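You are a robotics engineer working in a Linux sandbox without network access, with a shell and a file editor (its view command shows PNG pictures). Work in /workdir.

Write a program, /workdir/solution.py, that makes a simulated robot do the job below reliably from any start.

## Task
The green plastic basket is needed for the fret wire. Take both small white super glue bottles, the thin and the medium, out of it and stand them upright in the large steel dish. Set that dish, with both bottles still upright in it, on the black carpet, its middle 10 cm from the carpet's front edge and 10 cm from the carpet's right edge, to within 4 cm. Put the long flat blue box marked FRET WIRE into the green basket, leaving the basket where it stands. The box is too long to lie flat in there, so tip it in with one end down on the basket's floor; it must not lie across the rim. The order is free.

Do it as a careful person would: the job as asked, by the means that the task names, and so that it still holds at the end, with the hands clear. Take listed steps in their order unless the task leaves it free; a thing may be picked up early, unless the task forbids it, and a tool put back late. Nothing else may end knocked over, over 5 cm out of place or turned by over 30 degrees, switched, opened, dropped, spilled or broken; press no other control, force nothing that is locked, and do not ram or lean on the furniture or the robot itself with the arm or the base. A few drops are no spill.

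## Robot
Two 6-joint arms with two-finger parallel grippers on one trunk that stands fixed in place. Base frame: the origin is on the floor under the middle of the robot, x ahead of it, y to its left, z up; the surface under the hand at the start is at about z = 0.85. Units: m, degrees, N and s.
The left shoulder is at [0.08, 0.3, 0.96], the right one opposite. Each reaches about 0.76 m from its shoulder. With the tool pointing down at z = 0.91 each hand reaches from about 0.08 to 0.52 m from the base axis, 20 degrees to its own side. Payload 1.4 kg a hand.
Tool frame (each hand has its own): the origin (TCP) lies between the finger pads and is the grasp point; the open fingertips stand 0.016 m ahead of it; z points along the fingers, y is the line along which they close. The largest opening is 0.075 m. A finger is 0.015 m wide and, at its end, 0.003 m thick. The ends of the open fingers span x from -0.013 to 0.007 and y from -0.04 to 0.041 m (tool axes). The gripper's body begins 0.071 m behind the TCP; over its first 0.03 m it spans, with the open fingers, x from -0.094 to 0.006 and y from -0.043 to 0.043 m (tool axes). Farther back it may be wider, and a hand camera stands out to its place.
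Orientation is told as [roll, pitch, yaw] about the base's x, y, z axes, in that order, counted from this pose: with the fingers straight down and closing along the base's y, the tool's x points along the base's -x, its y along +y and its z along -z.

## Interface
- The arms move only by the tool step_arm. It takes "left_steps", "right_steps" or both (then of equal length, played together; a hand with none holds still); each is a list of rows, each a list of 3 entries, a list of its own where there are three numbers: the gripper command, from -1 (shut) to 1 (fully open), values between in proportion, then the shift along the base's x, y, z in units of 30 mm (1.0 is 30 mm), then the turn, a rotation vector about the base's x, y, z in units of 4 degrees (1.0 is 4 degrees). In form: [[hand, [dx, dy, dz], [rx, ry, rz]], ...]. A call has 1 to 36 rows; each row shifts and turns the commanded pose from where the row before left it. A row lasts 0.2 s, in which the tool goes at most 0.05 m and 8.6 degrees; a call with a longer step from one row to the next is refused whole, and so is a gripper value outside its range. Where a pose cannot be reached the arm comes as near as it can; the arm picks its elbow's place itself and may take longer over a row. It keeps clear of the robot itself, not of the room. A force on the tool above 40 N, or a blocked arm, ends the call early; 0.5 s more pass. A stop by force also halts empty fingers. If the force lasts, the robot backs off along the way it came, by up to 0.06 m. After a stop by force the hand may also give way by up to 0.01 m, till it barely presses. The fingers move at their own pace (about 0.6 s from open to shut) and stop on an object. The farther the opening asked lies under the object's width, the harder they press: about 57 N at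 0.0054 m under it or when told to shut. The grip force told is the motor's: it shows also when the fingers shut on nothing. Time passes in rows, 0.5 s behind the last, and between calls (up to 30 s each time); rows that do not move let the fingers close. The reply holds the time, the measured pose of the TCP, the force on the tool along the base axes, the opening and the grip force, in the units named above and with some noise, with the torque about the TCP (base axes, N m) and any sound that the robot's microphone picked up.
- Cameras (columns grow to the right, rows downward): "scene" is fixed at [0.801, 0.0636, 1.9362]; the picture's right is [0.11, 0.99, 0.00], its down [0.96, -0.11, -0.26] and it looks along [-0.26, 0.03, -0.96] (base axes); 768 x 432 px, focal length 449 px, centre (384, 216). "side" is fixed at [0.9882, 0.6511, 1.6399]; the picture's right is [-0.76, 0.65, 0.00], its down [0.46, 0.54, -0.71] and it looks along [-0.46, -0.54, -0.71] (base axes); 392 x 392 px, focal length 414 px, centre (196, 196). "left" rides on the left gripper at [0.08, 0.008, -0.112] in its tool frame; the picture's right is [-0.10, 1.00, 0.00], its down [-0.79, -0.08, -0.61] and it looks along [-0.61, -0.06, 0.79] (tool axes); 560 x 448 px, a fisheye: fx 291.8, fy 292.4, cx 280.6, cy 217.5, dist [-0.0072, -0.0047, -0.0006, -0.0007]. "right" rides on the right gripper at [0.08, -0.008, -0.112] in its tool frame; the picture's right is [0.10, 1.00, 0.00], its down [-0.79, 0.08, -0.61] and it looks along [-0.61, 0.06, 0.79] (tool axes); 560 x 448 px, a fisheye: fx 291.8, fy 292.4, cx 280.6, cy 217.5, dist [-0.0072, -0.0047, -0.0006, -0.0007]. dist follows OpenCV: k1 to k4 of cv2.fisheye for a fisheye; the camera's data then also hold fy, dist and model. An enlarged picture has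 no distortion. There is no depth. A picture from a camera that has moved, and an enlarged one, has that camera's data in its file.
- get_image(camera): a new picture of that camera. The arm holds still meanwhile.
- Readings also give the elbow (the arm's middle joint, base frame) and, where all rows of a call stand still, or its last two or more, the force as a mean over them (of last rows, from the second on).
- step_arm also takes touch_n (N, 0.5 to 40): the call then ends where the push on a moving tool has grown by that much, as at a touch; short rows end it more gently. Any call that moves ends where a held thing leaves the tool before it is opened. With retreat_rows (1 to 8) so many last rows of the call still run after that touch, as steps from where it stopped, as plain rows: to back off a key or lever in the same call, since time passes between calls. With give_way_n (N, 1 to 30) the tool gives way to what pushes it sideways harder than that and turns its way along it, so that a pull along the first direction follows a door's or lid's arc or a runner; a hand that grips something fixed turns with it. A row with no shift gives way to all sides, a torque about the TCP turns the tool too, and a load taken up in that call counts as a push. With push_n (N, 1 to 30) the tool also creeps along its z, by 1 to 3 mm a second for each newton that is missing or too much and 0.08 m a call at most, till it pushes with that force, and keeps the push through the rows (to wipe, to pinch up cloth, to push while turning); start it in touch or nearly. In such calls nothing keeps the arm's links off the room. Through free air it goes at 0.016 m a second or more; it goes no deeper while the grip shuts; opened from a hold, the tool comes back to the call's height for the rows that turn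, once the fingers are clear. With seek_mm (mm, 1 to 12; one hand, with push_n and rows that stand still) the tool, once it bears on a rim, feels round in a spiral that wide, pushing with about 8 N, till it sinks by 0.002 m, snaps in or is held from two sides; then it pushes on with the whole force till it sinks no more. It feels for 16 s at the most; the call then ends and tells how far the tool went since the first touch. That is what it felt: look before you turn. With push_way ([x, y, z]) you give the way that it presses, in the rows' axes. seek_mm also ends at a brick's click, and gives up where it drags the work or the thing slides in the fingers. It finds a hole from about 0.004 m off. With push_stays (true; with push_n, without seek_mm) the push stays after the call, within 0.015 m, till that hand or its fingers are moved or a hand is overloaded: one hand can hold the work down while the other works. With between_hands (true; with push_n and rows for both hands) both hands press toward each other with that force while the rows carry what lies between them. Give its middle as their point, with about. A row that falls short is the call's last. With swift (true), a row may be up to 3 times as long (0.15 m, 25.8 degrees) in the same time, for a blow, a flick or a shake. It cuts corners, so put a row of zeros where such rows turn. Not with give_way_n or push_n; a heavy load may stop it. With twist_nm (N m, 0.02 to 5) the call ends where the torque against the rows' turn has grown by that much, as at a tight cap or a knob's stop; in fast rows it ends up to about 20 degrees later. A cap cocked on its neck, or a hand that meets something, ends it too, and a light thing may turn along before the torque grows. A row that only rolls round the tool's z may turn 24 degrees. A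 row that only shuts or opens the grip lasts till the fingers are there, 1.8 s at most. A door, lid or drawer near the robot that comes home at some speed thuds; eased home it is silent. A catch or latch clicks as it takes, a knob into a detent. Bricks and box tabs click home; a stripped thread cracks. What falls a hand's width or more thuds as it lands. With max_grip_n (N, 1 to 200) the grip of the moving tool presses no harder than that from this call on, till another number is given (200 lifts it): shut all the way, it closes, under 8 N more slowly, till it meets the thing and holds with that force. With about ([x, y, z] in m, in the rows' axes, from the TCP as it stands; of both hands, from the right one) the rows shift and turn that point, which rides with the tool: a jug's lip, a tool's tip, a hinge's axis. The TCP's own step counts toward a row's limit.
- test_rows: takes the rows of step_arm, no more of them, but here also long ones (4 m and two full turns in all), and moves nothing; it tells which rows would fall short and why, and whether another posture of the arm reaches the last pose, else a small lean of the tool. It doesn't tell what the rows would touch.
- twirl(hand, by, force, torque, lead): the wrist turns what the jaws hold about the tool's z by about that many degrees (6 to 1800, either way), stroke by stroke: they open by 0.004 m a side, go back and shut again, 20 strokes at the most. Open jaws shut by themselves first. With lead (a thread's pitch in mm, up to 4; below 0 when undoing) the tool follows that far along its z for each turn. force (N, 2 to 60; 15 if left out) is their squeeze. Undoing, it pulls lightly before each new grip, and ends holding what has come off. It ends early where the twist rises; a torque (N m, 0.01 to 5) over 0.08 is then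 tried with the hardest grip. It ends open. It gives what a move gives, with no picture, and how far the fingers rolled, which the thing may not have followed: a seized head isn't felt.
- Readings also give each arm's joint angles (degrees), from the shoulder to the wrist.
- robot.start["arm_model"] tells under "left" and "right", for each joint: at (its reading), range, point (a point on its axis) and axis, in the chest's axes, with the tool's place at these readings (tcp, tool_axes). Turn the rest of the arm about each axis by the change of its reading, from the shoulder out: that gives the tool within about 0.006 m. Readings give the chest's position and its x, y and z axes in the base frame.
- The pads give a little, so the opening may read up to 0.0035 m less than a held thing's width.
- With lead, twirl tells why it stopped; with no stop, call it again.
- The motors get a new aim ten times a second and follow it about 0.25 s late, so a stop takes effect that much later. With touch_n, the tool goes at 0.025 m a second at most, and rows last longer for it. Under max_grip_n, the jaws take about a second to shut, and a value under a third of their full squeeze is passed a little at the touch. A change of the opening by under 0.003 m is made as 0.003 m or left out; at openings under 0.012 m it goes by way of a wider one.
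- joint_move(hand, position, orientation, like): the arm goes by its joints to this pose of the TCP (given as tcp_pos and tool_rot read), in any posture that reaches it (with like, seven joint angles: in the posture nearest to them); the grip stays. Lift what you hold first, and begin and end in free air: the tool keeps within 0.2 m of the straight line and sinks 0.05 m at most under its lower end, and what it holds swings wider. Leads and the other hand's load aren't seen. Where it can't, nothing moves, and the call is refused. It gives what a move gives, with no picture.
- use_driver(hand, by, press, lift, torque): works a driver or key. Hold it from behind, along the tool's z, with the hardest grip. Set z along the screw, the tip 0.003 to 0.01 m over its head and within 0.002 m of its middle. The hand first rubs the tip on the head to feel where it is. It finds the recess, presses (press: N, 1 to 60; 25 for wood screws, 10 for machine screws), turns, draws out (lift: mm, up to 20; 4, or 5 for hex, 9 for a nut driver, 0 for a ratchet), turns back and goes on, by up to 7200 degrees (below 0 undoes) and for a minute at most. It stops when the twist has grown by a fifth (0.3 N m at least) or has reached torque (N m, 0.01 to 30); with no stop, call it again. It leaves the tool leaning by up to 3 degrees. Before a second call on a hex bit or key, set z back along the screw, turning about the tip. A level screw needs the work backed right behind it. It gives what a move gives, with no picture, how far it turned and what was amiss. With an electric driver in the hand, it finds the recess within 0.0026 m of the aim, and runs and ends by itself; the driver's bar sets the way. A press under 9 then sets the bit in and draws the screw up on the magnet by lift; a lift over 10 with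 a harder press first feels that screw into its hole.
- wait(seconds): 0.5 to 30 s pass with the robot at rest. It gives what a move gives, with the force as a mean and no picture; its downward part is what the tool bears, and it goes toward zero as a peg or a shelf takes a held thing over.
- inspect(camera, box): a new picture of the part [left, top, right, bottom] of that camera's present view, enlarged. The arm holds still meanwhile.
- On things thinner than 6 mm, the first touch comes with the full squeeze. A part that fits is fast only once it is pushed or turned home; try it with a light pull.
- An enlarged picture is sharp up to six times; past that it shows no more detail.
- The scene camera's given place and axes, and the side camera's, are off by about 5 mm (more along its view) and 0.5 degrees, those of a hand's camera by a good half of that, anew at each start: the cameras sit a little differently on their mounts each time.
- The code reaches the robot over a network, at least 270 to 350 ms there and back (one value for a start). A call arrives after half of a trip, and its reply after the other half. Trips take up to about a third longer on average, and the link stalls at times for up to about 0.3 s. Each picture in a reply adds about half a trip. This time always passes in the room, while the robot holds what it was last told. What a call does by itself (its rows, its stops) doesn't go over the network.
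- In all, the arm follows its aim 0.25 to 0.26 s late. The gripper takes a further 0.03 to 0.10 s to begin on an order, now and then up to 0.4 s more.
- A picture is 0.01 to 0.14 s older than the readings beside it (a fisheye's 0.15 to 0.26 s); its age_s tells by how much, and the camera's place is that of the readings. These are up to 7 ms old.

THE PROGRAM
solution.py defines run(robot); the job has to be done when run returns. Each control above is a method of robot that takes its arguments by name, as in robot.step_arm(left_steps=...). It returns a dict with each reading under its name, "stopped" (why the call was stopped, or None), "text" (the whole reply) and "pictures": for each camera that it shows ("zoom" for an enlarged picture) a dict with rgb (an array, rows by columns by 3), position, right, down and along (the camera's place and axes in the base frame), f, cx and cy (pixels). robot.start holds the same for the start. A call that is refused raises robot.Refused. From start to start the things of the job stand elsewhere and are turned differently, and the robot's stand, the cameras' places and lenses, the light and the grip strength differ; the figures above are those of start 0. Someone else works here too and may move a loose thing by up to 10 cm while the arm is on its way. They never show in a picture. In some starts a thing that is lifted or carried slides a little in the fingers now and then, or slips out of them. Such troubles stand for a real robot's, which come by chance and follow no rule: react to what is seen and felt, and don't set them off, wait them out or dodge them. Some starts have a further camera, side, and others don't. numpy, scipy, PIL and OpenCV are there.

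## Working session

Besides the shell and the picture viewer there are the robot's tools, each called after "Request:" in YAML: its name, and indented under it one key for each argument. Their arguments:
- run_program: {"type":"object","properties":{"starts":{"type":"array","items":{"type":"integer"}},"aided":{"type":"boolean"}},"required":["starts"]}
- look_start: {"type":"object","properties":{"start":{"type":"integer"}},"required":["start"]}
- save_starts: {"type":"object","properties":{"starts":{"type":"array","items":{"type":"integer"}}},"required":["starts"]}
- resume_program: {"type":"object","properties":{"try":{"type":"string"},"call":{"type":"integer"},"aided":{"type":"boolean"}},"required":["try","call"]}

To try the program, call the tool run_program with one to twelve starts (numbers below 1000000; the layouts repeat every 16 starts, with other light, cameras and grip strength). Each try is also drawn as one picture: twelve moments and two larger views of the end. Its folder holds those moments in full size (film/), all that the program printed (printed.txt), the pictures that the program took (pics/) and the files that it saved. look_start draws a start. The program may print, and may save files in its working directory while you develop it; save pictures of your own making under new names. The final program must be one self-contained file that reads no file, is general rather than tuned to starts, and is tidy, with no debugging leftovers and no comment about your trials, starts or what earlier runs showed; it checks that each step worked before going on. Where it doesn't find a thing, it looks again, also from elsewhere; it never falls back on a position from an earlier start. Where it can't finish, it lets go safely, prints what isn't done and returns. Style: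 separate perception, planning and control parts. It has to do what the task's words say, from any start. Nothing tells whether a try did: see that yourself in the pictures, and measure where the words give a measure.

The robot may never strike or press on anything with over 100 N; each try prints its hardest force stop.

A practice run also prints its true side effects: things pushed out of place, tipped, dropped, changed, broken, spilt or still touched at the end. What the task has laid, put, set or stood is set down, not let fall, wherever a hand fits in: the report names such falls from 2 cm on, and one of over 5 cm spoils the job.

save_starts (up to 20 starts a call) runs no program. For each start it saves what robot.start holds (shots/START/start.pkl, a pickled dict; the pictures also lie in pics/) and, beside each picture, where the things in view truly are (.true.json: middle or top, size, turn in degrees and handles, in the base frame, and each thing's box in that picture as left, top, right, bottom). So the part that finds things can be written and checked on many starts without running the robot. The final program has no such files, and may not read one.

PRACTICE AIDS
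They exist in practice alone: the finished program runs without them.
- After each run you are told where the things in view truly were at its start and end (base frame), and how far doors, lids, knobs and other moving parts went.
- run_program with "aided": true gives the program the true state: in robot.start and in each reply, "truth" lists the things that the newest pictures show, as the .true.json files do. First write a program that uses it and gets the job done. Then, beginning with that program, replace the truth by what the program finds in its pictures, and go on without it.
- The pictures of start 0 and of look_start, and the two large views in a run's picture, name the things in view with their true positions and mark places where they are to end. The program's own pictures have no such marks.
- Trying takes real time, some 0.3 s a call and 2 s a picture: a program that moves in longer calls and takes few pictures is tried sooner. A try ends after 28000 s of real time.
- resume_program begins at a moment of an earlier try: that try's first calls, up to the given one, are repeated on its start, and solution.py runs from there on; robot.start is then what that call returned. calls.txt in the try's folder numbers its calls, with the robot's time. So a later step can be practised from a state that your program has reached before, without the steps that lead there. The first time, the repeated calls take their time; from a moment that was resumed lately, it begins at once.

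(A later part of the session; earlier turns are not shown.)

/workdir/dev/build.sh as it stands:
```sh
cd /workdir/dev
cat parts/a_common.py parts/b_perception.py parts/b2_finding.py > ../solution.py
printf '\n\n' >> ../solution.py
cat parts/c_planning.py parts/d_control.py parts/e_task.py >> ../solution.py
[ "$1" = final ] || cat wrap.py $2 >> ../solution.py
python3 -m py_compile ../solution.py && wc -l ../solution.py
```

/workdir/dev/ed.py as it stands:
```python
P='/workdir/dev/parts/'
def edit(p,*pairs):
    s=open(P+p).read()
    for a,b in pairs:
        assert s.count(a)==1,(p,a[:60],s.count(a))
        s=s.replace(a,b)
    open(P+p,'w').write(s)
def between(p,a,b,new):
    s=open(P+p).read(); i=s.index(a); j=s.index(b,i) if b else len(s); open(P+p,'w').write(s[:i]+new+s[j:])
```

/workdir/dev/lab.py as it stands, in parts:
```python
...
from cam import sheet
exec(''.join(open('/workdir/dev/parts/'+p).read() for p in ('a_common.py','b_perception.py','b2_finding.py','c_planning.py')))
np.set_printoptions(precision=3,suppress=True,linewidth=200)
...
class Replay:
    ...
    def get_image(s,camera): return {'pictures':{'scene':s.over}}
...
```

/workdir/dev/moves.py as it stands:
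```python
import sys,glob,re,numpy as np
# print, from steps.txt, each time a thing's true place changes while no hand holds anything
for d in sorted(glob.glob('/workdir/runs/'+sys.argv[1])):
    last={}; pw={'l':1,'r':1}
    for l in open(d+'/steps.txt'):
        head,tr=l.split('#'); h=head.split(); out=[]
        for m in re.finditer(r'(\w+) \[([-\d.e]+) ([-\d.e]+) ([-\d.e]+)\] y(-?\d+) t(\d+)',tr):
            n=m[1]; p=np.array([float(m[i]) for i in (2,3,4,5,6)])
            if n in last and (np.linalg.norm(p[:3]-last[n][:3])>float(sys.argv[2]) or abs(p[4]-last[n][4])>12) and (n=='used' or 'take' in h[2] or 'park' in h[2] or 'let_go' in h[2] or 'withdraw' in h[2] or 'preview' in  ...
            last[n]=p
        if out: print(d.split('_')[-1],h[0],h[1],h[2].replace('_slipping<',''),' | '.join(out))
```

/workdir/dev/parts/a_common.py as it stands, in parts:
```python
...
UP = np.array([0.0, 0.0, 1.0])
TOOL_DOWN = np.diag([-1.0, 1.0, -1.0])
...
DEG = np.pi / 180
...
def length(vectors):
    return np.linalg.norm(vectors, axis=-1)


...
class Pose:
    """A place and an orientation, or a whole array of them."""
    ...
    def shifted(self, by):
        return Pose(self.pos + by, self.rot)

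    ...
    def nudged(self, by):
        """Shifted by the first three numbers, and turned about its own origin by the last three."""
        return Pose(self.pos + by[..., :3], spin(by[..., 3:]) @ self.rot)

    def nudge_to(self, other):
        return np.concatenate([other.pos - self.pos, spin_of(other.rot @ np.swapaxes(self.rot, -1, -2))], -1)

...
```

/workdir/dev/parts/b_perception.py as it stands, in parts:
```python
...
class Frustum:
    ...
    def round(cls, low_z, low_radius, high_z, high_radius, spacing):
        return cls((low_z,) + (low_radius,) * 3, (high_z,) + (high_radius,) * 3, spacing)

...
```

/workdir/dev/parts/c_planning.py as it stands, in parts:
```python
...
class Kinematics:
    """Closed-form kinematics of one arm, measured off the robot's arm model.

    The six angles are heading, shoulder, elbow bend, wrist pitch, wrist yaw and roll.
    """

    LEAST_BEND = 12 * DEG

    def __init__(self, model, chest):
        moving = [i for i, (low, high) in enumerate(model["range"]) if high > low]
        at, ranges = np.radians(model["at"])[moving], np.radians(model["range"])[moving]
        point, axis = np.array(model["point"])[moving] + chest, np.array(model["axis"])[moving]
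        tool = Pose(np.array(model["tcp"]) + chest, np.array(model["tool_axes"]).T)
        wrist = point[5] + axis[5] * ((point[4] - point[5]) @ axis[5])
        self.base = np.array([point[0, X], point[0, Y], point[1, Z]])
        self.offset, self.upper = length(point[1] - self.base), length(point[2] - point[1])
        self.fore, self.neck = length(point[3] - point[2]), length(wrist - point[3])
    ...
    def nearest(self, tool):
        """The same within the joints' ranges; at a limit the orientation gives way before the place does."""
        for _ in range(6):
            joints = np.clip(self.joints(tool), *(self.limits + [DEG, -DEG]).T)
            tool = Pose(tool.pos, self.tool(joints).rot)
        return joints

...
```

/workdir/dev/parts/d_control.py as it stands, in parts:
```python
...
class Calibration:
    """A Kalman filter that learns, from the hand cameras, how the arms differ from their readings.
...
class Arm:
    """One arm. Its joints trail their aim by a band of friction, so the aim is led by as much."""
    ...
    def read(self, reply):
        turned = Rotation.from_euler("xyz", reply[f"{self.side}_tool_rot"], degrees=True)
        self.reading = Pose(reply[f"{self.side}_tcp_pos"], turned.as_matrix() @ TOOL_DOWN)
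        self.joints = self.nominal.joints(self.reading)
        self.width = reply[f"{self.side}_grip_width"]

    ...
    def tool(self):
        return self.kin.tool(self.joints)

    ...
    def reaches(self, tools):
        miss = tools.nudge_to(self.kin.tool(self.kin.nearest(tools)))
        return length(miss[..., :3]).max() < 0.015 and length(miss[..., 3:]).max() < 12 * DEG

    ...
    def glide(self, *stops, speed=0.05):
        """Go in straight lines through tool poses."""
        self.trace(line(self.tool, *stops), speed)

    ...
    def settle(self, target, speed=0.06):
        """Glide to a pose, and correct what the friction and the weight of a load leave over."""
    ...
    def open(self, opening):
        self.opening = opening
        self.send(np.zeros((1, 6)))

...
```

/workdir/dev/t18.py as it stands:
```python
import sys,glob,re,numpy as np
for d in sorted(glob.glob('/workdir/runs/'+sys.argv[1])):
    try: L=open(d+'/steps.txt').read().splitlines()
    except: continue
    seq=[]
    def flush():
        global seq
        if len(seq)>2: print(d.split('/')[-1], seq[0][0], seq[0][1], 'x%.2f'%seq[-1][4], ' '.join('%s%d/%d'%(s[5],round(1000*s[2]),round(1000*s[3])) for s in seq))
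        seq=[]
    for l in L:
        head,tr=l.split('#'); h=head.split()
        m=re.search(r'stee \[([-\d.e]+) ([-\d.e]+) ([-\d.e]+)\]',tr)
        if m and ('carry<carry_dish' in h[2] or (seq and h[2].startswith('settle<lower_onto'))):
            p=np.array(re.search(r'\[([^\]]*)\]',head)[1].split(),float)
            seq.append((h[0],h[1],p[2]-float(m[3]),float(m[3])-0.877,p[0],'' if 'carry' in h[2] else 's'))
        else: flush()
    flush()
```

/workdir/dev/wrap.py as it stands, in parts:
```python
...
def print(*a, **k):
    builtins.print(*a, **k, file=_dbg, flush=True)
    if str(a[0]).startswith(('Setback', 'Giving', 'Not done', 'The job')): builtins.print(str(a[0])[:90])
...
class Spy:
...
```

Request:
resume_program:
  try: "015_start109"
  call: 87
  aided: true

```text
start 109: the program ran to its end; ended at 303 s after 41 calls; force stops 0; side effects: parts dish is still touched; picture: runs/020_start109/film.png
truly, at the start (base frame, m): thin super glue bottle middle [0.502, 0.064, 0.883], turned -90.0 degrees; parts dish top [0.526, -0.225, 0.864], turned -166.0 degrees; medium super glue bottle middle [0.502, 0.004, 0.883], turned -90.0 degrees; steel parts dish middle [0.526, -0.225, 0.871], turned -166.0 degrees; black bench carpet top [0.79, 0.15, 0.856], turned -90.0 degrees; fret wire box middle [0.553, 0.217, 0.857], turned -140.0 degrees; used battery box middle [0.502, 0.034, 0.885], turned -90.0 degrees; glue nozzle cap middle [0.502, 0.064, 0.94], turned -90.0 degrees; glue nozzle cap middle [0.502, 0.004, 0.938], turned -90.0 degrees
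truly, at the end (base frame, m): thin super glue bottle middle [0.673, -0.042, 0.901], turned 161.0 degrees; parts dish top [0.683, -0.015, 0.872], turned -164.0 degrees; medium super glue bottle middle [0.697, 0.006, 0.902], turned 143.0 degrees; steel parts dish middle [0.682, -0.016, 0.879], turned -164.0 degrees; black bench carpet top [0.79, 0.15, 0.856], turned -90.0 degrees; fret wire box middle [0.553, 0.217, 0.857], turned -140.0 degrees; used battery box middle [0.501, 0.034, 0.885], turned -90.0 degrees; glue nozzle cap middle [0.671, -0.042, 0.957], turned 161.0 degrees; glue nozzle cap middle [0.694, 0.005, 0.957], turned 143.0 degrees; amplifier fuse middle [0.94, 0.06, 0.859], turned -20.0 degrees; single coil pickup middle [0.965, 0.004, 0.863], turned -82.0 degrees; cored solder wire middle [0.927, -0.249, 0.851], turned -87.0 degrees; new nine volt battery middle [1.05, 0.03, 0.88], turned -105.0 degrees
truly, parts that move: multimeter dial turns from 0 (shut) to 180 (open) degrees: 0 at the start, 0 to 0 on the way, 0 at the end
[24.1 46.7 55.3 24.3 24.8 41.4] [28.2 65.9 19.  40.1 21.6 39. ]
out 0.050 975/879 932/879 910/879 910/879 [0.652 0.051 0.91 ]
   back 906/879 906/879 906/879 906/879 [0.614 0.001 0.906]
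out 0.050 914/879 908/879 908/879 908/879 [0.647 0.039 0.908]
   back 907/879 907/879 907/879 907/879 [0.614 0.003 0.907]
out 0.050 918/879 908/879 909/879 909/879 [0.647 0.044 0.909]
   back 908/878 908/878 908/878 908/878 [0.611 0.003 0.908]
out 0.080 944/879 909/879 909/879 909/879 [0.646 0.047 0.909]
   back 908/878 908/878 908/878 908/878 [0.612 0.004 0.908]
out 0.120 951/879 909/879 909/879 909/879 [0.646 0.044 0.909]
   back 907/879 907/879 907/879 907/879 [0.614 0.005 0.907]
```

```bash
cd /workdir && cat > dev/x_swing.py <<'EOF'

def run(robot):
    global SPY
    SPY = Spy(robot)
    st = pickle.load(open('/workdir/shots/13/start.pkl', 'rb'))
    SPY.start = {**st, **robot.start, 'pictures': st['pictures']}
    arm = Arm(SPY, 'right', Calibration()); arm.opening = 0.; arm.lead = np.array([1, 1, -1, 0, 0, 0]) * arm.FRICTION_BAND
    arm.aim = arm.joints + arm.lead
    a = arm.tool; j0 = arm.joints
    b = Pose([0.6498, 0.0564, 0.925], Rotation.from_euler('xyz', [-33.4, -50.3, 94.6], degrees=True).as_matrix() @ TOOL_DOWN)
    def dish(r): return [(t['centre'], t['tilt']) for t in r['truth'] if t['name'] == 'steel parts dish'][0]
    step = robot.step_arm
    def spy(**k):
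        r = step(**k); show('step%d' % len(k['right_steps']), r); return r
    def show(tag, r): builtins.print(tag, r['time_s'], r['right_tcp_pos'], r['right_force'], r['right_joint angles'], dish(r), r['stopped'] or '')
    robot.step_arm = spy
    arm.glide(b, speed=0.05)
    ims = []
    for i in range(4):
        r = robot.get_image(camera='right'); p = r['pictures']['right']; ims.append(p['rgb']); builtins.print('pic', np.round(p['position'], 3), dish(r))
    show('wait', robot.wait(seconds=0.5))
    cv2.imwrite('swing.png', np.vstack([np.hstack(ims[:2]), np.hstack(ims[2:])])[..., ::-1])
EOF
sh dev/build.sh x x_swing.py
```

```text
2144 ../solution.py
```

Request:
resume_program:
  try: "015_start109"
  call: 87
  aided: true

```text
start 109: the program ran to its end; ended at 215 s after 6 calls; force stops 0; side effects: parts dish is still touched; picture: runs/021_start109/film.png
truly, at the start (base frame, m): thin super glue bottle middle [0.502, 0.064, 0.883], turned -90.0 degrees; parts dish top [0.526, -0.225, 0.864], turned -166.0 degrees; medium super glue bottle middle [0.502, 0.004, 0.883], turned -90.0 degrees; steel parts dish middle [0.526, -0.225, 0.871], turned -166.0 degrees; black bench carpet top [0.79, 0.15, 0.856], turned -90.0 degrees; fret wire box middle [0.553, 0.217, 0.857], turned -140.0 degrees; used battery box middle [0.502, 0.034, 0.885], turned -90.0 degrees; glue nozzle cap middle [0.502, 0.064, 0.94], turned -90.0 degrees; glue nozzle cap middle [0.502, 0.004, 0.938], turned -90.0 degrees
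truly, at the end (base frame, m): thin super glue bottle middle [0.7, -0.008, 0.902], turned 158.0 degrees; parts dish top [0.711, 0.017, 0.872], turned -167.0 degrees; medium super glue bottle middle [0.726, 0.037, 0.901], turned 140.0 degrees; steel parts dish middle [0.71, 0.017, 0.879], turned -167.0 degrees; black bench carpet top [0.79, 0.15, 0.856], turned -90.0 degrees; fret wire box middle [0.553, 0.217, 0.857], turned -140.0 degrees; used battery box middle [0.502, 0.034, 0.885], turned -90.0 degrees; glue nozzle cap middle [0.698, -0.006, 0.958], turned 158.0 degrees; glue nozzle cap middle [0.724, 0.039, 0.956], turned 140.0 degrees; amplifier fuse middle [0.94, 0.06, 0.859], turned -20.0 degrees; single coil pickup middle [0.965, 0.004, 0.863], turned -82.0 degrees; cored solder wire middle [0.927, -0.249, 0.851], turned -87.0 degrees; new nine volt battery middle [1.05, 0.03, 0.88], turned -105.0 degrees; test lead middle [1.005, 0.249, 0.863]; multimeter dial middle [1.058, 0.139, 0.891], turned to 0.0 degrees (shut 0.0, open 180.0); used nine volt battery middle [1.075, -0.015, 0.88], turned -80.0 degrees
truly, parts that move: multimeter dial turns from 0 (shut) to 180 (open) degrees: 0 at the start, 0 to 0 on the way, 0 at the end
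step14 210.7 [0.6649, 0.0583, 0.9747] [-12.6, -7.9, 0.3] [27.9, 66.1, 0.0, 25.9, 26.6, 69.0, -39.5] ([0.71, 0.017, 0.879], 3) 
pic [ 0.62  -0.071  0.962] ([0.71, 0.017, 0.879], 3)
pic [ 0.617 -0.073  0.943] ([0.71, 0.017, 0.879], 3)
pic [ 0.606 -0.078  0.909] ([0.71, 0.017, 0.879], 3)
pic [ 0.604 -0.08   0.906] ([0.71, 0.017, 0.879], 3)
wait 214.7 [0.6523, 0.0511, 0.9101] [13.5, 7.3, 0.9] [27.8, 68.9, 0.0, 28.9, 29.2, 68.8, -39.1] ([0.71, 0.017, 0.879], 3)
```

View /workdir/runs/021_start109/swing.png

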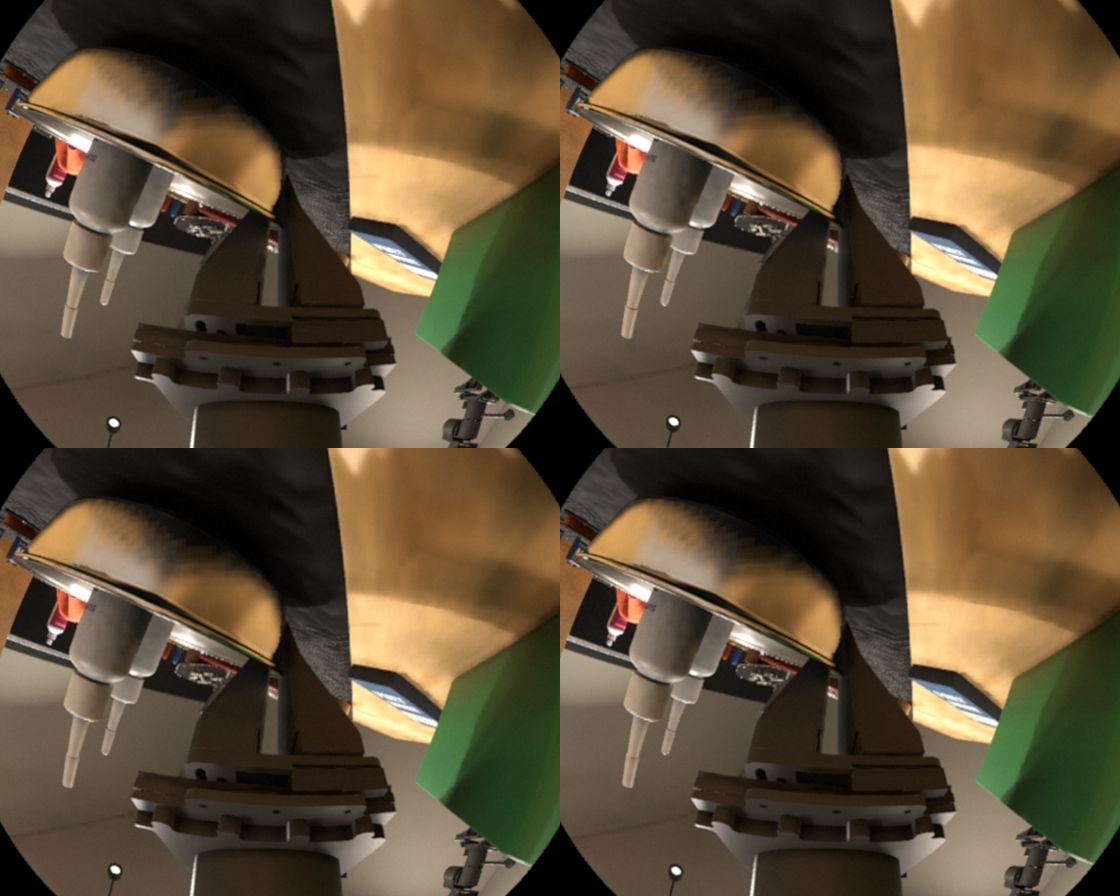

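```bash
cd /workdir && cat > dev/x_swing.py <<'EOF'

def run(robot):
    global SPY
    SPY = Spy(robot)
    st = pickle.load(open('/workdir/shots/13/start.pkl', 'rb'))
    SPY.start = {**st, **robot.start, 'pictures': st['pictures']}
    arm = Arm(SPY, 'right', Calibration()); arm.opening = 0.; arm.lead = np.array([1, 1, -1, 0, 0, 0]) * arm.FRICTION_BAND
    arm.aim = arm.joints + arm.lead
    a = arm.tool.shifted(0.02 * UP); arm.settle(a)
    b = Pose([0.6498, 0.0564, 0.945], Rotation.from_euler('xyz', [-33.4, -50.3, 94.6], degrees=True).as_matrix() @ TOOL_DOWN)
    def dish(r): return [t['centre'] for t in r['truth'] if t['name'] == 'steel parts dish'][0]
    step = robot.step_arm
    def spy(**k):
        r = step(**k); show(r); return r
    def show(r): builtins.print('bend %.0f' % (r['right_joint angles'][3] - 12.5), 'z %.0f' % (1000 * r['right_tcp_pos'][2]), 'diff', (1000 * (np.array(r['right_tcp_pos']) - dish(r))).round(), np.round(r['right_force']), r['stopped'] or '')
    robot.step_arm = spy
    for s in np.arange(0.2, 1.01, 0.1):
        arm.glide(a.nudged(s * a.nudge_to(b)), speed=0.05)
    for s in np.arange(0.9, 0.3, -0.2):
        arm.glide(a.nudged(s * a.nudge_to(b)), speed=0.05)
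    builtins.print('at once'); arm.glide(a); arm.settle(a); arm.glide(b)
EOF
sh dev/build.sh x x_swing.py; grep -h "PLAN dish" runs/01[157]*/debug.txt | awk -F'->' '{print $2}' | cut -c1-75 | sort | awk '$1 ~ /0\.[67]/'
```

```text
2143 ../solution.py
 [0.674 0.234 0.856] t0 [ -5.  46.  48.  65. -16. -93.] top 0.878 cpu 41
 [0.674 0.246 0.856] t0 [ -8.  46.  49.  61. -11. -79.] top 0.878 cpu 56
 [0.68  0.219 0.856] t0 [ -6.  47.  47.  65. -17. -94.] top 0.878 cpu 20
 [0.683 0.178 0.856] t0 [-4. 52. 40. 61.  1. 48.] top 0.878 cpu 31
 [0.683 0.178 0.856] t0 [-8. 52. 39. 67.  8. 79.] top 0.878 cpu 64
 [0.696 0.008 0.85 ] t0 [25. 60. 35. 36. 29. 54.] top 0.872 cpu 73
 [0.7   0.197 0.856] t0 [-13.  53.  38.  60. -15. -58.] top 0.878 cpu 40
 [0.717 0.029 0.856] t0 [28. 64. 26. 34. 22. 39.] top 0.878 cpu 36
 [0.717 0.043 0.856] t0 [27. 63. 29. 34. 23. 39.] top 0.878 cpu 74
 [0.72  0.186 0.856] t0 [ -4.  55.  41.  50. -44. -72.] top 0.878 cpu 77
 [0.721 0.189 0.856] t0 [-14.  53.  37.  53. -12. -61.] top 0.878 cpu 68
 [0.722 0.138 0.856] t0 [-13.  57.  38.  44. -30. -53.] top 0.878 cpu 67
 [0.723 0.134 0.856] t0 [-14.  56.  36.  49. -25. -53.] top 0.878 cpu 70
 [0.723 0.185 0.856] t0 [-3. 55. 42. 34.  3. 30.] top 0.878 cpu 62
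 [0.724 0.182 0.856] t0 [-11.  56.  35.  54. -20. -59.] top 0.878 cpu 61
 [0.727 0.18  0.856] t0 [ -9.  55.  38.  49. -27. -60.] top 0.878 cpu 55
 [0.728 0.199 0.856] t0 [  1.  57.  40.  31. -13.  15.] top 0.878 cpu 92
```

Request:
resume_program:
  try: "015_start109"
  call: 87
  aided: true

```text
start 109: the program crashed; ended at 221 s after 10 calls; force stops 0; side effects: parts dish is still touched; picture: runs/022_start109/film.png
truly, at the start (base frame, m): thin super glue bottle middle [0.502, 0.064, 0.883], turned -90.0 degrees; parts dish top [0.526, -0.225, 0.864], turned -166.0 degrees; medium super glue bottle middle [0.502, 0.004, 0.883], turned -90.0 degrees; steel parts dish middle [0.526, -0.225, 0.871], turned -166.0 degrees; black bench carpet top [0.79, 0.15, 0.856], turned -90.0 degrees; fret wire box middle [0.553, 0.217, 0.857], turned -140.0 degrees; used battery box middle [0.502, 0.034, 0.885], turned -90.0 degrees; glue nozzle cap middle [0.502, 0.064, 0.94], turned -90.0 degrees; glue nozzle cap middle [0.502, 0.004, 0.938], turned -90.0 degrees
truly, at the end (base frame, m): thin super glue bottle middle [0.696, -0.01, 0.92], turned 158.0 degrees; parts dish top [0.706, 0.016, 0.891], turned -166.0 degrees; medium super glue bottle middle [0.722, 0.036, 0.919], turned 140.0 degrees; steel parts dish middle [0.706, 0.016, 0.898], turned -166.0 degrees; black bench carpet top [0.79, 0.15, 0.856], turned -90.0 degrees; fret wire box middle [0.553, 0.217, 0.857], turned -140.0 degrees; used battery box middle [0.502, 0.034, 0.885], turned -90.0 degrees; glue nozzle cap middle [0.696, -0.008, 0.977], turned 158.0 degrees; glue nozzle cap middle [0.721, 0.038, 0.975], turned 140.0 degrees; amplifier fuse middle [0.94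, 0.06, 0.859], turned -20.0 degrees; single coil pickup middle [0.965, 0.004, 0.863], turned -82.0 degrees; cored solder wire middle [0.927, -0.249, 0.851], turned -87.0 degrees; new nine volt battery middle [1.05, 0.03, 0.88], turned -105.0 degrees; test lead middle [1.005, 0.249, 0.863]; multimeter dial middle [1.058, 0.139, 0.891], turned to 0.0 degrees (shut 0.0, open 180.0); used nine volt battery middle [1.075, -0.015, 0.88], turned -80.0 degrees
truly, parts that move: multimeter dial turns from 0 (shut) to 180 (open) degrees: 0 at the start, 0 to 0 on the way, 0 at the end
bend 48 z 941 diff [-69.  28.  29.] [-11.  -5.  -6.] 
bend 46 z 939 diff [-70.  28.  29.] [-16.  -8.  -5.] 
bend 42 z 942 diff [-69.  27.  29.] [-10.  -5.  -6.] 
bend 38 z 943 diff [-69.  28.  30.] [-4. -2. -4.] 
bend 37 z 942 diff [-69.  28.  30.] [-9. -5. -5.] 
bend 30 z 944 diff [-68.  28.  29.] [-11.  -5.  -6.] 
bend 26 z 943 diff [-66.  30.  31.] [-9. -5. -4.] 
bend 19 z 943 diff [-58.  33.  49.] [-14.  -8.  -6.] 
Traceback (most recent call last):
  File "solution.py", line 2140, in run
    arm.glide(a.nudged(s * a.nudge_to(b)), speed=0.05)
    ~~~~~~~~~^^^^^^^^^^^^^^^^^^^^^^^^^^^^^^^^^^^^^^^^^
  File "solution.py", line 1626, in glide
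    self.trace(line(self.tool, *stops), speed)
    ~~~~~~~~~~^^^^^^^^^^^^^^^^^^^^^^^^^^^^^^^^
  File "solution.py", line 1622, in trace
    self.follow(np.vstack([self.joints, self.joints_for(tools)[1:]]), speed)
                                        ~~~~~~~~~~~~~~~^^^^^^^
  File "solution.py", line 1580, in joints_for
    raise Setback(f"the {self.side} arm cannot reach the pose")
<run_path>.Setback: the right arm cannot reach the pose
```

```bash
cd /workdir && cat dev/mc.py | head -80
```

```text
# offline: run the chooser with ideal execution.  usage: mc.py MODE seeds...
exec(open('/workdir/dev/lab.py').read()); exec(open('/workdir/dev/parts/e_task.py').read())
def setup(n):
    st=pickle.load(open(f'/workdir/shots/{n}/start.pkl','rb')); T=from_truth(json.load(open(f'/workdir/shots/{n}/pics/000_scene.true.json'))['things'])
    K={s:Kinematics(st['arm_model'][s],np.array(st['chest position'])) for s in ('left','right')}
    room=Room(T['carpet'],[T['basket'],T['dish'],T['box'],*T['bottles']]); c=room.carpet; k=c.pose.pos
    p=vec(*grid(np.arange(0.3,0.72,0.024),np.arange(-0.45,0.45,0.024))); p[:,2]=c.ground(p)
    return K,room,p[(abs(c.depth(p))>0.072)&(p[:,0]>k[0]-0.26+0.088)&(p[:,1]>k[1]-0.52+0.088)&(p[:,0]<k[0]+0.11)&(p[:,1]>k[1]-0.4-(p[:,0]<k[0]-.02))]
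def fall(room,kind,centre,reach,rng,inside=None):
    for _ in range(50):
        n=3000; tip=np.where(rng.random(n)<.4,90,rng.uniform(30,88,n)) if kind is Bottle else np.where(rng.random(n)<.1,0,rng.uniform(12,50,n))
        S=np.column_stack([centre[0]+rng.uniform(-reach,reach,n),centre[1]+rng.uniform(-reach,reach,n),rng.uniform(0,6.28,n),tip*DEG]); free=(tip==90)|(tip==0)
        S=np.vstack([possible(kind,S[free],room,False),possible(kind,S[~free],room,True)]); rng.shuffle(S)
        for s in S:
            t=resting(kind,s,room.floor); com=centre_of(t)
            if room.clearance(t.pose.shifted(.002*UP),kind.BALLS,ground=False)>-.001 and (inside is None or (inside.encloses(t.pose.pos) and inside.encloses(com))) and (kind is Box or s[3]>50*DEG or isinstance(inside,Basket)): return t
def play(K,room,bare,stagings=0,most=9):
    out=[]
    for _ in range(most):
        if not undone(room): return True,out
        t0=time.time(); s=Chooser(K,room,bare,stagings).next_step()
        if not s: break
        th,plan=s; mv=plan.goal@plan.start.inverse(); moved=room.group(th) if isinstance(th,Dish) else [th]
        fin=length(plan.goal.pos-room.carpet.goal)<.032 if th.NAME=='dish' else room.one(Dish if th.NAME=='bottle' else Basket).encloses(plan.goal.pos)
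        stagings+=th.NAME=='dish' and not fin
        out.append('%s%s%s %.1f'%(th.NAME[:3],plan.side[0].upper(),'' if fin else '>(%.2f %.2f%s)'%(*plan.goal.pos[:2],' lie' if plan.goal.rot[2,2]<.5 else ''),plan.merit)+(' top%.0f over%.0f'%(plan.route.pos[:,2].max()*1000-850,1000*max(0,.064-room.one(Basket).distance(plan.route.pos*[1,1,0]+[0,0,.857]).min())) if th.NAME=='dish' else '')+(' %.0fs'%(time.time()-t0) if time.time()-t0>20 else ''))
        room=room.without(*moved).plus(*[type(t)(plan.goal if t is th else mv@t.pose) for t in moved])
    return not undone(room),out
def case(mode,seed):
    K,room,bare=setup(seed%16); rng=np.random.default_rng(seed); bas,dish,box=(room.one(k) for k in (Basket,Dish,Box)); B=room.all(Bottle); st=0
    if mode in('dish2','dish1'):
        ok=open_places(room.without(dish),bare); ok=ok[length(ok-room.carpet.goal)<.3]
        dish2=Dish(Pose(room.carpet.goal-[.015,0,0] if seed%2 else ok[rng.integers(len(ok))])); room=room.without(dish,*B).plus(dish2); st=1
        room=room.plus(fall(room,Bottle,dish2.xy,.07,rng,dish2) if mode=='dish2' else Bottle(Pose(dish2.pose.pos+SPOTS[rng.integers(18)])))
        room=room.plus(fall(room,Bottle,dish2.xy,.07,rng,dish2))
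    if mode=='basket':
        room=room.without(B[seed%2]); room=room.plus(fall(room,Bottle,bas.xy,.07,rng,bas))
    if mode=='table':
        room=room.without(B[seed%2]); room=room.plus(fall(room,Bottle,(bas.xy+dish.xy)/2,.1,rng))
    if mode=='box':
        d=Dish(Pose(room.carpet.goal)); room=room.without(dish,box,*B).plus(d,*[Bottle(Pose(d.pose.pos+SPOTS[i])) for i in (0,9)]); room=room.plus(fall(room,Box,bas.xy,.16,rng))
    return K,room,bare,st
if __name__=='__main__':
  for seed in map(int,sys.argv[2:]):
    ok,out=play(*case(sys.argv[1],seed)); print(sys.argv[1],seed,'OK' if ok else 'STUCK',' | '.join(out),flush=True)
```

```bash
cd /workdir && (python3 dev/mc.py plain 0 1 2 3 4 5 6 7 > /tmp/before_a.txt 2>&1 &) ; python3 dev/mc.py plain 8 9 10 11 12 13 14 15 > /tmp/before_b.txt 2>&1; sleep 20; cat /tmp/before_a.txt /tmp/before_b.txt
```

```text
plain 0 OK disR>(0.47 -0.07) -4.9 top22 over0 30s | botL -1.6 | botL -0.7 | disL -2.4 top35 over0 | boxL -0.6
plain 1 OK botR -1.6 44s | botR -0.3 | disR>(0.66 -0.02) -4.1 top22 over0 | disL -3.7 top28 over0 | boxL -0.7
plain 2 OK botR -1.8 50s | botR -0.5 22s | disL -5.7 top88 over0 | boxL -0.6
plain 3 OK disR>(0.42 -0.09) -2.4 top22 over0 24s | botL -0.7 | botL -1.1 | disL -1.2 top28 over0 | boxL -0.7
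plain 4 OK disR>(0.47 -0.09) -2.9 top22 over0 | botL -1.2 | botL -0.1 | disL -1.2 top28 over0 | boxL -0.5
plain 5 OK botL -0.9 | botL -0.2 | disL -1.0 top28 over0 | boxL -0.6
plain 6 OK disR>(0.42 -0.09) -2.3 top22 over0 21s | botL -0.7 | botL -0.4 | disL -1.1 top28 over0 | boxL -0.3
plain 7 OK botR -0.6 | botR -0.1 | disR -1.4 top28 over0 | boxL -0.4
plain 8 OK disL>(0.54 0.32) -4.4 top47 over0 36s | botL -1.7 | botL -0.3 | disL -1.4 top28 over0 | boxL -0.7
plain 9 OK botR -0.8 | botR -0.2 | disL -1.5 top28 over0 | boxL -0.3
plain 10 OK botR -0.6 59s | botR -0.0 26s | disR>(0.64 -0.02) -3.2 top22 over0 27s | disL -1.1 top28 over0 | boxL -1.0
plain 11 OK botR -1.1 26s | botR -0.3 | disL -1.3 top28 over0 | boxL -0.6
plain 12 OK botR -1.6 35s | botR -0.3 | disR>(0.66 -0.04) -4.0 top22 over0 | disL -1.7 top28 over0 | boxL -0.8
plain 13 OK botR -2.8 27s | botR -0.9 | disR -5.8 top28 over0 | boxL -0.7
plain 14 OK botR -1.6 26s | botR -0.3 | disR>(0.66 -0.07) -4.0 top22 over0 | disL -1.7 top28 over0 | boxL -0.9
plain 15 OK botR -1.6 21s | botR -0.3 | disR>(0.66 -0.02) -4.1 top22 over0 | disL -3.7 top28 over0 | boxL -0.7
```

```bash
cd /workdir && cp -r dev/parts dev/parts_v10 && python3 - <<'EOF'
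exec(open('/workdir/dev/ed.py').read())
edit('c_planning.py',
('''    The six angles are heading, shoulder, elbow bend, wrist pitch, wrist yaw and roll.
    """

    LEAST_BEND = 12 * DEG
''','''    The six angles are heading, shoulder, elbow bend, wrist pitch, wrist yaw and roll.
    The elbow is kept bent, as the readings of a nearly straight arm are unsteady.
    """

    LEAST_BEND = 22 * DEG
'''),
('''        """The same within the joints' ranges; at a limit the orientation gives way before the place does."""
        for _ in range(6):
            joints = np.clip(self.joints(tool), *(self.limits + [DEG, -DEG]).T)
''','''        """The same within the joints' ranges: the elbow's limit shortens the reach, the others turn the tool."""
        low, high = (self.limits + [DEG, -DEG]).T
        for _ in range(6):
            joints = self.joints(tool)
            too_straight = np.maximum(low[2] - joints[..., 2:3], 0)
            joints = np.clip(joints + too_straight * [0, -0.5, 1, -0.5, 0, 0], low, high)
'''))
EOF
cat > /tmp/t.py <<'EOF'
exec(open('/workdir/dev/lab.py').read())
st=pickle.load(open('/workdir/shots/13/start.pkl','rb'))
k=Kinematics(st['arm_model']['right'],np.array(st['chest position'])); print(k.upper,k.fore)
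b = Pose([0.6498, 0.0564, 0.925], Rotation.from_euler('xyz', [-33.4, -50.3, 94.6], degrees=True).as_matrix() @ TOOL_DOWN)
for d in (-.01,0,.005,.01,.02,.04):
    t=b.shifted(d*np.array([.85,.52,0])); j=k.nearest(t); m=t.nudge_to(k.tool(j)); print(d,np.degrees(k.joints(t)[2]).round(),np.degrees(j).round(),(m[:3]*1000).round(1),np.degrees(m[3:]).round(1))
EOF
python3 /tmp/t.py;  (python3 dev/mc.py plain 0 1 2 7 10 > /tmp/after_a.txt 2>&1 &) ; python3 dev/mc.py plain 8 12 13 14 15 > /tmp/after_b.txt 2>&1; sleep 30; cat /tmp/after_a.txt /tmp/after_b.txt
```

```text
0.26399450751862236 0.25220366769735925
-0.01 29.0 [28. 61. 29. 35. 22. 39.] [ 0. -0.  0.] [-0. -0. -0.]
0 19.0 [28. 64. 23. 38. 22. 39.] [-2.8 -1.5 -0.4] [ 0. -0. -0.]
0.005 11.0 [28. 64. 23. 38. 22. 39.] [-7.1 -3.8 -0.8] [0. 0. 0.]
0.01 -1.0 [28. 64. 23. 38. 22. 39.] [-11.5  -6.2  -0.8] [-0. -0. -0.]
0.02 -5.0 [28. 64. 23. 38. 22. 39.] [-19.8 -10.7  -2.7] [ 0.  0. -0.]
0.04 -14.0 [28. 65. 23. 37. 21. 39.] [-36.5 -19.7  -6.2] [ 0.  0. -0.]
plain 0 OK disL>(0.54 0.27) -6.2 top82 over0 30s | botL -1.6 | botL -0.3 | disL -1.4 top28 over0 | boxL -0.6
plain 1 OK botR -1.9 37s | botR -0.4 | disR>(0.66 -0.02) -5.4 top22 over0 | disL -3.9 top28 over0 | boxL -0.7
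plain 2 OK botR -2.6 48s | botR -0.7 | disL -6.5 top88 over0 | boxL -0.7
plain 7 OK botR -0.6 | botR -0.1 | disR -1.6 top28 over0 | boxL -0.5
plain 10 OK botR -0.6 50s | botR -0.0 | disR>(0.61 -0.07) -3.5 top22 over0 | disL -1.5 top28 over0 | boxL -1.0
plain 8 OK disL>(0.54 0.32) -4.7 top47 over0 34s | botL -1.7 | botL -0.3 | disL -1.5 top28 over0 | boxL -0.7
plain 12 OK botR -1.8 25s | botR -0.4 | disR>(0.66 -0.04) -5.4 top22 over0 | disL -2.8 top28 over0 | boxL -0.8
plain 13 OK disL>(0.54 0.44) -10.4 top142 over0 26s | botL -2.0 | botL -0.5 | disL -4.2 top28 over0 | boxL -0.7
plain 14 OK botR -1.6 29s | botR -0.3 | disR>(0.54 0.15) -5.2 top29 over0 | disL -1.5 top28 over0 | boxL -1.0
plain 15 OK botR -1.9 27s | botR -0.4 | disR>(0.66 -0.02) -5.6 top22 over0 | disL -3.9 top28 over0 | boxL -0.7
```

```bash
cd /workdir && python3 - <<'EOF'
exec(open('/workdir/dev/ed.py').read())
edit('c_planning.py',
('''    The elbow is kept bent, as the readings of a nearly straight arm are unsteady.
    """

    LEAST_BEND = 22 * DEG
''','''    """

    LEAST_BEND, STEADY_BEND = 12 * DEG, 24 * DEG
'''),
('''        """The same within the joints' ranges: the elbow's limit shortens the reach, the others turn the tool."""
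        low, high = (self.limits + [DEG, -DEG]).T
        for _ in range(6):
            joints = self.joints(tool)
            too_straight = np.maximum(low[2] - joints[..., 2:3], 0)
            joints = np.clip(joints + too_straight * [0, -0.5, 1, -0.5, 0, 0], low, high)
''','''        """The same within the joints' ranges; at a limit the orientation gives way before the place does.

        The reach stops a little short of a straight arm, whose readings are unsteady.
        """
        for _ in range(6):
            joints = self.joints(tool)
            too_straight = np.maximum(self.STEADY_BEND - joints[..., 2:3], 0)
            joints = np.clip(joints + too_straight * [0, -0.5, 1, -0.5, 0, 0], *(self.limits + [DEG, -DEG]).T)
'''))
edit('d_control.py',
('''        return length(miss[..., :3]).max() < 0.015 and''','''        return length(miss[..., :3]).max() < 0.02 and'''))
EOF
python3 /tmp/t.py; sh dev/build.sh; diff -r dev/parts dev/parts_v10
```

```text
0.26399450751862236 0.25220366769735925
-0.01 29.0 [28. 61. 29. 35. 22. 39.] [ 0. -0.  0.] [-0. -0. -0.]
0 19.0 [28. 63. 24. 38. 22. 39.] [-3.6 -1.9 -0.6] [ 0. -0. -0.]
0.005 11.0 [28. 63. 24. 37. 22. 39.] [-7.9 -4.2 -1. ] [0. 0. 0.]
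0.01 -1.0 [28. 63. 24. 37. 22. 39.] [-12.3  -6.6  -1. ] [-0. -0. -0.]
0.02 -5.0 [28. 64. 24. 37. 22. 39.] [-20.6 -11.1  -2.8] [ 0.  0. -0.]
0.04 -14.0 [28. 64. 24. 37. 21. 39.] [-37.3 -20.2  -6.3] [ 0.  0. -0.]
2127 ../solution.py
diff -r dev/parts/c_planning.py dev/parts_v10/c_planning.py
17c17
<     LEAST_BEND, STEADY_BEND = 12 * DEG, 24 * DEG
---
>     LEAST_BEND = 12 * DEG
57,60c57
<         """The same within the joints' ranges; at a limit the orientation gives way before the place does.
< 
<         The reach stops a little short of a straight arm, whose readings are unsteady.
<         """
---
>         """The same within the joints' ranges; at a limit the orientation gives way before the place does."""
62,64c59
<             joints = self.joints(tool)
<             too_straight = np.maximum(self.STEADY_BEND - joints[..., 2:3], 0)
<             joints = np.clip(joints + too_straight * [0, -0.5, 1, -0.5, 0, 0], *(self.limits + [DEG, -DEG]).T)
---
>             joints = np.clip(self.joints(tool), *(self.limits + [DEG, -DEG]).T)
diff -r dev/parts/d_control.py dev/parts_v10/d_control.py
96c96
<         return length(miss[..., :3]).max() < 0.02 and length(miss[..., 3:]).max() < 12 * DEG
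---
>         return length(miss[..., :3]).max() < 0.015 and length(miss[..., 3:]).max() < 12 * DEG
```

Request:
run_program:
  starts: [109,141,113,127]
  aided: true

```text
start 109: the program ran to its end; ended at 393 s after 185 calls; force stops 0; side effects: none; picture: runs/023_start109/film.png
truly, at the start (base frame, m): thin super glue bottle middle [0.502, 0.064, 0.883], turned -90.0 degrees; parts dish top [0.526, -0.225, 0.864], turned -166.0 degrees; medium super glue bottle middle [0.502, 0.004, 0.883], turned -90.0 degrees; steel parts dish middle [0.526, -0.225, 0.871], turned -166.0 degrees; black bench carpet top [0.79, 0.15, 0.856], turned -90.0 degrees; fret wire box middle [0.553, 0.217, 0.857], turned -140.0 degrees; used battery box middle [0.502, 0.034, 0.885], turned -90.0 degrees; glue nozzle cap middle [0.502, 0.064, 0.94], turned -90.0 degrees; glue nozzle cap middle [0.502, 0.004, 0.938], turned -90.0 degrees
truly, at the end (base frame, m): thin super glue bottle middle [0.703, 0.0, 0.899], turned -155.0 degrees; parts dish top [0.711, 0.027, 0.87], turned -171.0 degrees; medium super glue bottle middle [0.727, 0.045, 0.899], turned -102.0 degrees; steel parts dish middle [0.711, 0.027, 0.877], turned -171.0 degrees; black bench carpet top [0.79, 0.15, 0.856], turned -90.0 degrees; fret wire box middle [0.504, 0.022, 0.899], turned 180.0 degrees; used battery box middle [0.503, 0.033, 0.885], turned -90.0 degrees
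truly, parts that move: multimeter dial turns from 0 (shut) to 180 (open) degrees: 0 at the start, 0 to 0 on the way, 0 at the end
Setback: the right arm stopped in row 2 (right hand): the arm was blocked; the commanded p
The job is done.

start 141: the program ran to its end; ended at 424 s after 197 calls; force stops 0; side effects: none; picture: runs/023_start141/film.png
truly, at the start (base frame, m): thin super glue bottle middle [0.502, 0.064, 0.883], turned -90.0 degrees; parts dish top [0.526, -0.225, 0.864], turned -166.0 degrees; medium super glue bottle middle [0.502, 0.004, 0.883], turned -90.0 degrees; steel parts dish middle [0.526, -0.225, 0.871], turned -166.0 degrees; black bench carpet top [0.79, 0.15, 0.856], turned -90.0 degrees; fret wire box middle [0.553, 0.217, 0.857], turned -140.0 degrees; used battery box middle [0.502, 0.034, 0.885], turned -90.0 degrees; glue nozzle cap middle [0.502, 0.064, 0.94], turned -90.0 degrees; glue nozzle cap middle [0.502, 0.004, 0.938], turned -90.0 degrees
truly, at the end (base frame, m): thin super glue bottle middle [0.703, 0.01, 0.899], turned -105.0 degrees; parts dish top [0.714, 0.034, 0.87], turned -174.0 degrees; medium super glue bottle middle [0.731, 0.06, 0.899], turned -101.0 degrees; steel parts dish middle [0.714, 0.034, 0.877], turned -174.0 degrees; black bench carpet top [0.79, 0.15, 0.856], turned -90.0 degrees; fret wire box middle [0.503, 0.023, 0.899], turned 180.0 degrees; used battery box middle [0.502, 0.034, 0.885], turned -90.0 degrees
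truly, parts that move: multimeter dial turns from 0 (shut) to 180 (open) degrees: 0 at the start, 0 to 0 on the way, 0 at the end
The job is done.

start 113: the program ran to its end; ended at 441 s after 188 calls; force stops 0; side effects: none; picture: runs/023_start113/film.png
truly, at the start (base frame, m): thin super glue bottle middle [0.502, -0.008, 0.883], turned -90.0 degrees; parts dish top [0.565, -0.23, 0.864], turned -26.0 degrees; medium super glue bottle middle [0.502, -0.068, 0.883], turned -90.0 degrees; steel parts dish middle [0.565, -0.23, 0.871], turned -26.0 degrees; black bench carpet top [0.79, 0.3, 0.856], turned -90.0 degrees; fret wire box middle [0.467, 0.331, 0.857], turned 121.0 degrees; used battery box middle [0.502, -0.038, 0.885], turned -90.0 degrees; glue nozzle cap middle [0.502, -0.068, 0.938], turned -90.0 degrees; glue nozzle cap middle [0.502, -0.008, 0.94], turned -90.0 degrees
truly, at the end (base frame, m): thin super glue bottle middle [0.728, 0.147, 0.899], turned -142.0 degrees; parts dish top [0.726, 0.179, 0.87], turned -20.0 degrees; medium super glue bottle middle [0.727, 0.197, 0.899], turned 160.0 degrees; steel parts dish middle [0.726, 0.179, 0.877], turned -20.0 degrees; black bench carpet top [0.79, 0.3, 0.856], turned -90.0 degrees; fret wire box middle [0.504, -0.052, 0.899], turned 1.0 degrees; used battery box middle [0.503, -0.041, 0.885], turned -89.0 degrees
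truly, parts that move: multimeter dial turns from 0 (shut) to 180 (open) degrees: 0 at the start, 0 to 0 on the way, 0 at the end
The job is done.

start 127: the program ran to its end; ended at 403 s after 181 calls; force stops 0; side effects: none; picture: runs/023_start127/film.png
truly, at the start (base frame, m): thin super glue bottle middle [0.502, -0.007, 0.883], turned -90.0 degrees; parts dish top [0.57, -0.24, 0.864], turned 162.0 degrees; medium super glue bottle middle [0.502, -0.067, 0.883], turned -90.0 degrees; steel parts dish middle [0.57, -0.24, 0.871], turned 162.0 degrees; black bench carpet top [0.79, 0.3, 0.856], turned -90.0 degrees; fret wire box middle [0.448, 0.27, 0.857], turned -122.0 degrees; used battery box middle [0.502, -0.037, 0.885], turned -90.0 degrees; glue nozzle cap middle [0.502, -0.067, 0.938], turned -90.0 degrees; glue nozzle cap middle [0.502, -0.007, 0.94], turned -90.0 degrees
truly, at the end (base frame, m): thin super glue bottle middle [0.75, 0.158, 0.899], turned -54.0 degrees; parts dish top [0.729, 0.186, 0.87], turned 160.0 degrees; medium super glue bottle middle [0.742, 0.21, 0.899], turned -70.0 degrees; steel parts dish middle [0.729, 0.186, 0.877], turned 160.0 degrees; black bench carpet top [0.79, 0.3, 0.856], turned -90.0 degrees; fret wire box middle [0.523, -0.038, 0.908], turned -90.0 degrees; used battery box middle [0.502, -0.037, 0.885], turned -90.0 degrees
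truly, parts that move: multimeter dial turns from 0 (shut) to 180 (open) degrees: 0 at the start, 0 to 0 on the way, 0 at the end
The job is done.
```

```bash
cd /workdir && python3 dev/t18.py '023*'; python3 dev/summ.py '023*' | cut -c1-200; n=$(grep -n "stopped" runs/023_start109/steps.txt | head -1 | cut -d: -f1); sed -n "$((n-7)),$((n+3))p" runs/023_start109/steps.txt | cut -c1-420 | sed 's/fret \[[^|]*|//; s/used.*//'; python3 dev/moves.py '023*' 0.008 | cut -c1-200
```

```text
023_start109 22 r x0.39 21/16 21/16 21/18 21/18 21/16 s20/9
023_start109 120 r x0.64 25/17 25/18 26/16 27/15 41/2 s33/1 s33/1 s29/1
023_start113 82 r x0.62 23/9 24/9 25/10 26/8 27/8 s29/-5 s29/-4 s29/-3 s29/0
023_start113 121 l x0.68 17/16 16/21 15/26 14/24 13/27 s16/9 s14/22 s17/9 s17/7
023_start127 22 r x0.49 22/7 24/23 25/58 26/94 27/83 s28/-4 s28/0 s28/2
023_start127 116 l x0.66 14/15 13/14 13/17 13/18 14/17 s14/17 s15/4 s15/9
023_start141 22 r x0.39 23/18 23/17 23/19 22/19 23/19 s22/9
023_start141 127 r x0.64 30/16 31/16 31/16 32/14 35/12 s36/1 s38/0 s38/3 s37/4
023_start109 
  dish R m-10.65 top0.872 a6/.95 a1/.96 b-4 down(0,0,4,0,0) 
  bottle R m-1.93 a8/.95 a4/.90 a4/.97 b-3 down(0,1,0,0,0) 
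  bottle R m-0.47 a5/.90 a0/.77 a3/.89 b-2 down(2,0,0,0,0) 
  dish R m-3.21 top0.878 a2/.78 a0/.74 <call 127 settle<lower_onto<move stopped in row 2 (right hand): the arm was blocked; the command> <PUT BACK Setback('the right arm stopped in row 2> b12 down(2,2
  box L m-0.61 a13/.94 a4/.97 a3/.97 b2 g-0.9/0.95 a2/.88 b-1 down(0,0,0,33,0) <The job is done.>
023_start113 
  bottle R m-1.42 a19/.95 a2/.92 a8/.95 b-4 down(0,0,0,0,0) 
  bottle R m-0.14 a6/.95 a6/.73 a4/.86 b-1 down(3,0,0,0,0) 
  dish R m-3.27 top0.872 a10/.78 a0/.81 b4 down(2,2,2,0,0) 
  dish L m-1.68 top0.885 a15/.74 a3/.69 b1 down(4,4,4,0,0) 
  box L m-0.63 a17/.95 a8/.96 a0/.94 b-0 g1.2/0.93 a6/.80 b-0 down(0,0,0,35,0) <The job is done.>
023_start127 
  dish R m-8.11 top0.957 a9/.96 a0/.90 b5 down(0,0,2,0,0) 
  bottle L m-2.04 a12/.96 a1/.88 a3/.91 b16 down(1,0,0,0,0) 
  bottle L m-0.69 a1/.92 a1/.80 a2/.95 b-1 down(0,3,0,0,0) 
  dish L m-1.25 top0.878 a2/.80 a0/.81 b2 down(3,3,3,0,0) 
  box L m-0.64 a5/.96 a5/.96 a3/.96 b2 g0.4/0.97 a4/.89 b-2 down(0,0,0,41,0) <The job is done.>
023_start141 
  dish R m-8.64 top0.872 a10/.94 a1/.90 b-4 down(0,0,4,0,0) 
  bottle R m-2.18 a9/.87 a3/.80 a4/.93 b-2 down(0,1,0,0,0) 
  bottle R m-0.87 a4/.90 a1/.71 a3/.94 b0 down(1,0,0,0,0) 
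  dish R m-3.09 top0.878 a2/.76 a1/.70 b4 down(4,4,4,0,0) 
  box L m-0.62 a13/.95 a5/.97 a3/.97 b0 g1.4/0.95 a2/.87 b-2 down(0,0,0,32,0) <The job is done.>
120 r carry<carry_dish<move 9 t267 [ 0.456 -0.154  0.919] w0.0053 F [-5. -2. -4.]  # thin [0.516 -0.207 0.917] y-155 t2 | medi [0.541 -0.161 0.916] y-102 t2 | stee [0.524 -0.18 0.894] y-171 t2 |  
121 r carry<carry_dish<move 9 t270 [ 0.516 -0.117  0.92 ] w0.0053 F [-5. -2. -4.]  # thin [0.577 -0.17 0.917] y-155 t2 | medi [0.602 -0.125 0.917] y-102 t2 | stee [0.585 -0.144 0.895] y-171 t2 |  
122 r carry<carry_dish<move 9 t272 [ 0.569 -0.069  0.919] w0.0053 F [-10.  -3.  -4.]  # thin [0.63 -0.123 0.916] y-155 t2 | medi [0.655 -0.077 0.915] y-102 t2 | stee [0.639 -0.096 0.893] y-170 t2 |  
123 r carry<carry_dish<move 9 t275 [ 0.611 -0.009  0.919] w0.0053 F [-8. -4. -4.]  # thin [0.672 -0.063 0.914] y-154 t2 | medi [0.697 -0.018 0.914] y-102 t2 | stee [0.68 -0.037 0.892] y-170 t2 |  
124 r carry<carry_dish<move 14 t279 [0.649 0.056 0.92 ] w0.0053 F [-16.  -8.  -6.]  # thin [0.701 -0.004 0.902] y-155 t3 | medi [0.726 0.041 0.9] y-102 t3 | stee [0.709 0.022 0.879] y-170 t3 |  
125 r settle<lower_onto<move 4 t280 [0.646 0.058 0.911] w0.0053 F [15.  7. -2.]  # thin [0.702 0.0 0.901] y-155 t2 | medi [0.727 0.045 0.9] y-102 t2 | stee [0.71 0.026 0.878] y-170 t2 |  
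126 r settle<lower_onto<move 3 t282 [0.644 0.057 0.911] w0.0053 F [12.  6. -3.]  # thin [0.701 0.0 0.901] y-155 t2 | medi [0.726 0.045 0.9] y-102 t2 | stee [0.709 0.026 0.878] y-170 t2 |  
127 r settle<lower_onto<move 2 t284 [0.643 0.056 0.907] w0.0053 F [ 2.  1. -1.] stopped in row 2 (right hand): the arm was blocked; the commanded pose # thin [0.7 0.0 0.901] y-155 t2 | medi [0.725 0.045 0.9] y-102 t2 | stee [0.708 0.026 0.878] y-170 t2 |  
128 r holds<move<attempt 5 t285 [0.643 0.056 0.907] w0.0053 F [ 3.  0. -0.]  # thin [0.7 0.0 0.901] y-155 t2 | medi [0.725 0.045 0.9] y-102 t2 | stee [0.708 0.026 0.878] y-170 t2 |  
129 r feel_down<put_back<move 4 t287 [0.643 0.056 0.906] w0.0053 F [8. 4. 3.]  # thin [0.7 0.0 0.901] y-155 t2 | medi [0.725 0.045 0.9] y-102 t2 | stee [0.708 0.026 0.878] y-170 t2 |  
130 r feel_down<put_back<move 2 t288 [0.642 0.056 0.906] w0.0053 F [7. 2. 4.]  # thin [0.7 0.0 0.901] y-155 t2 | medi [0.725 0.045 0.9] y-102 t2 | stee [0.708 0.026 0.878] y-171 t2 |  
start109 178 l open<let_go<move fret d[ 0  7 -4] yaw+1 t31
start113 102 r let_go<move<attempt thin d[8 5 0] yaw+0 t0
start113 116 l shut<take<move thin d[-9 -5  4] yaw-10 t4
```

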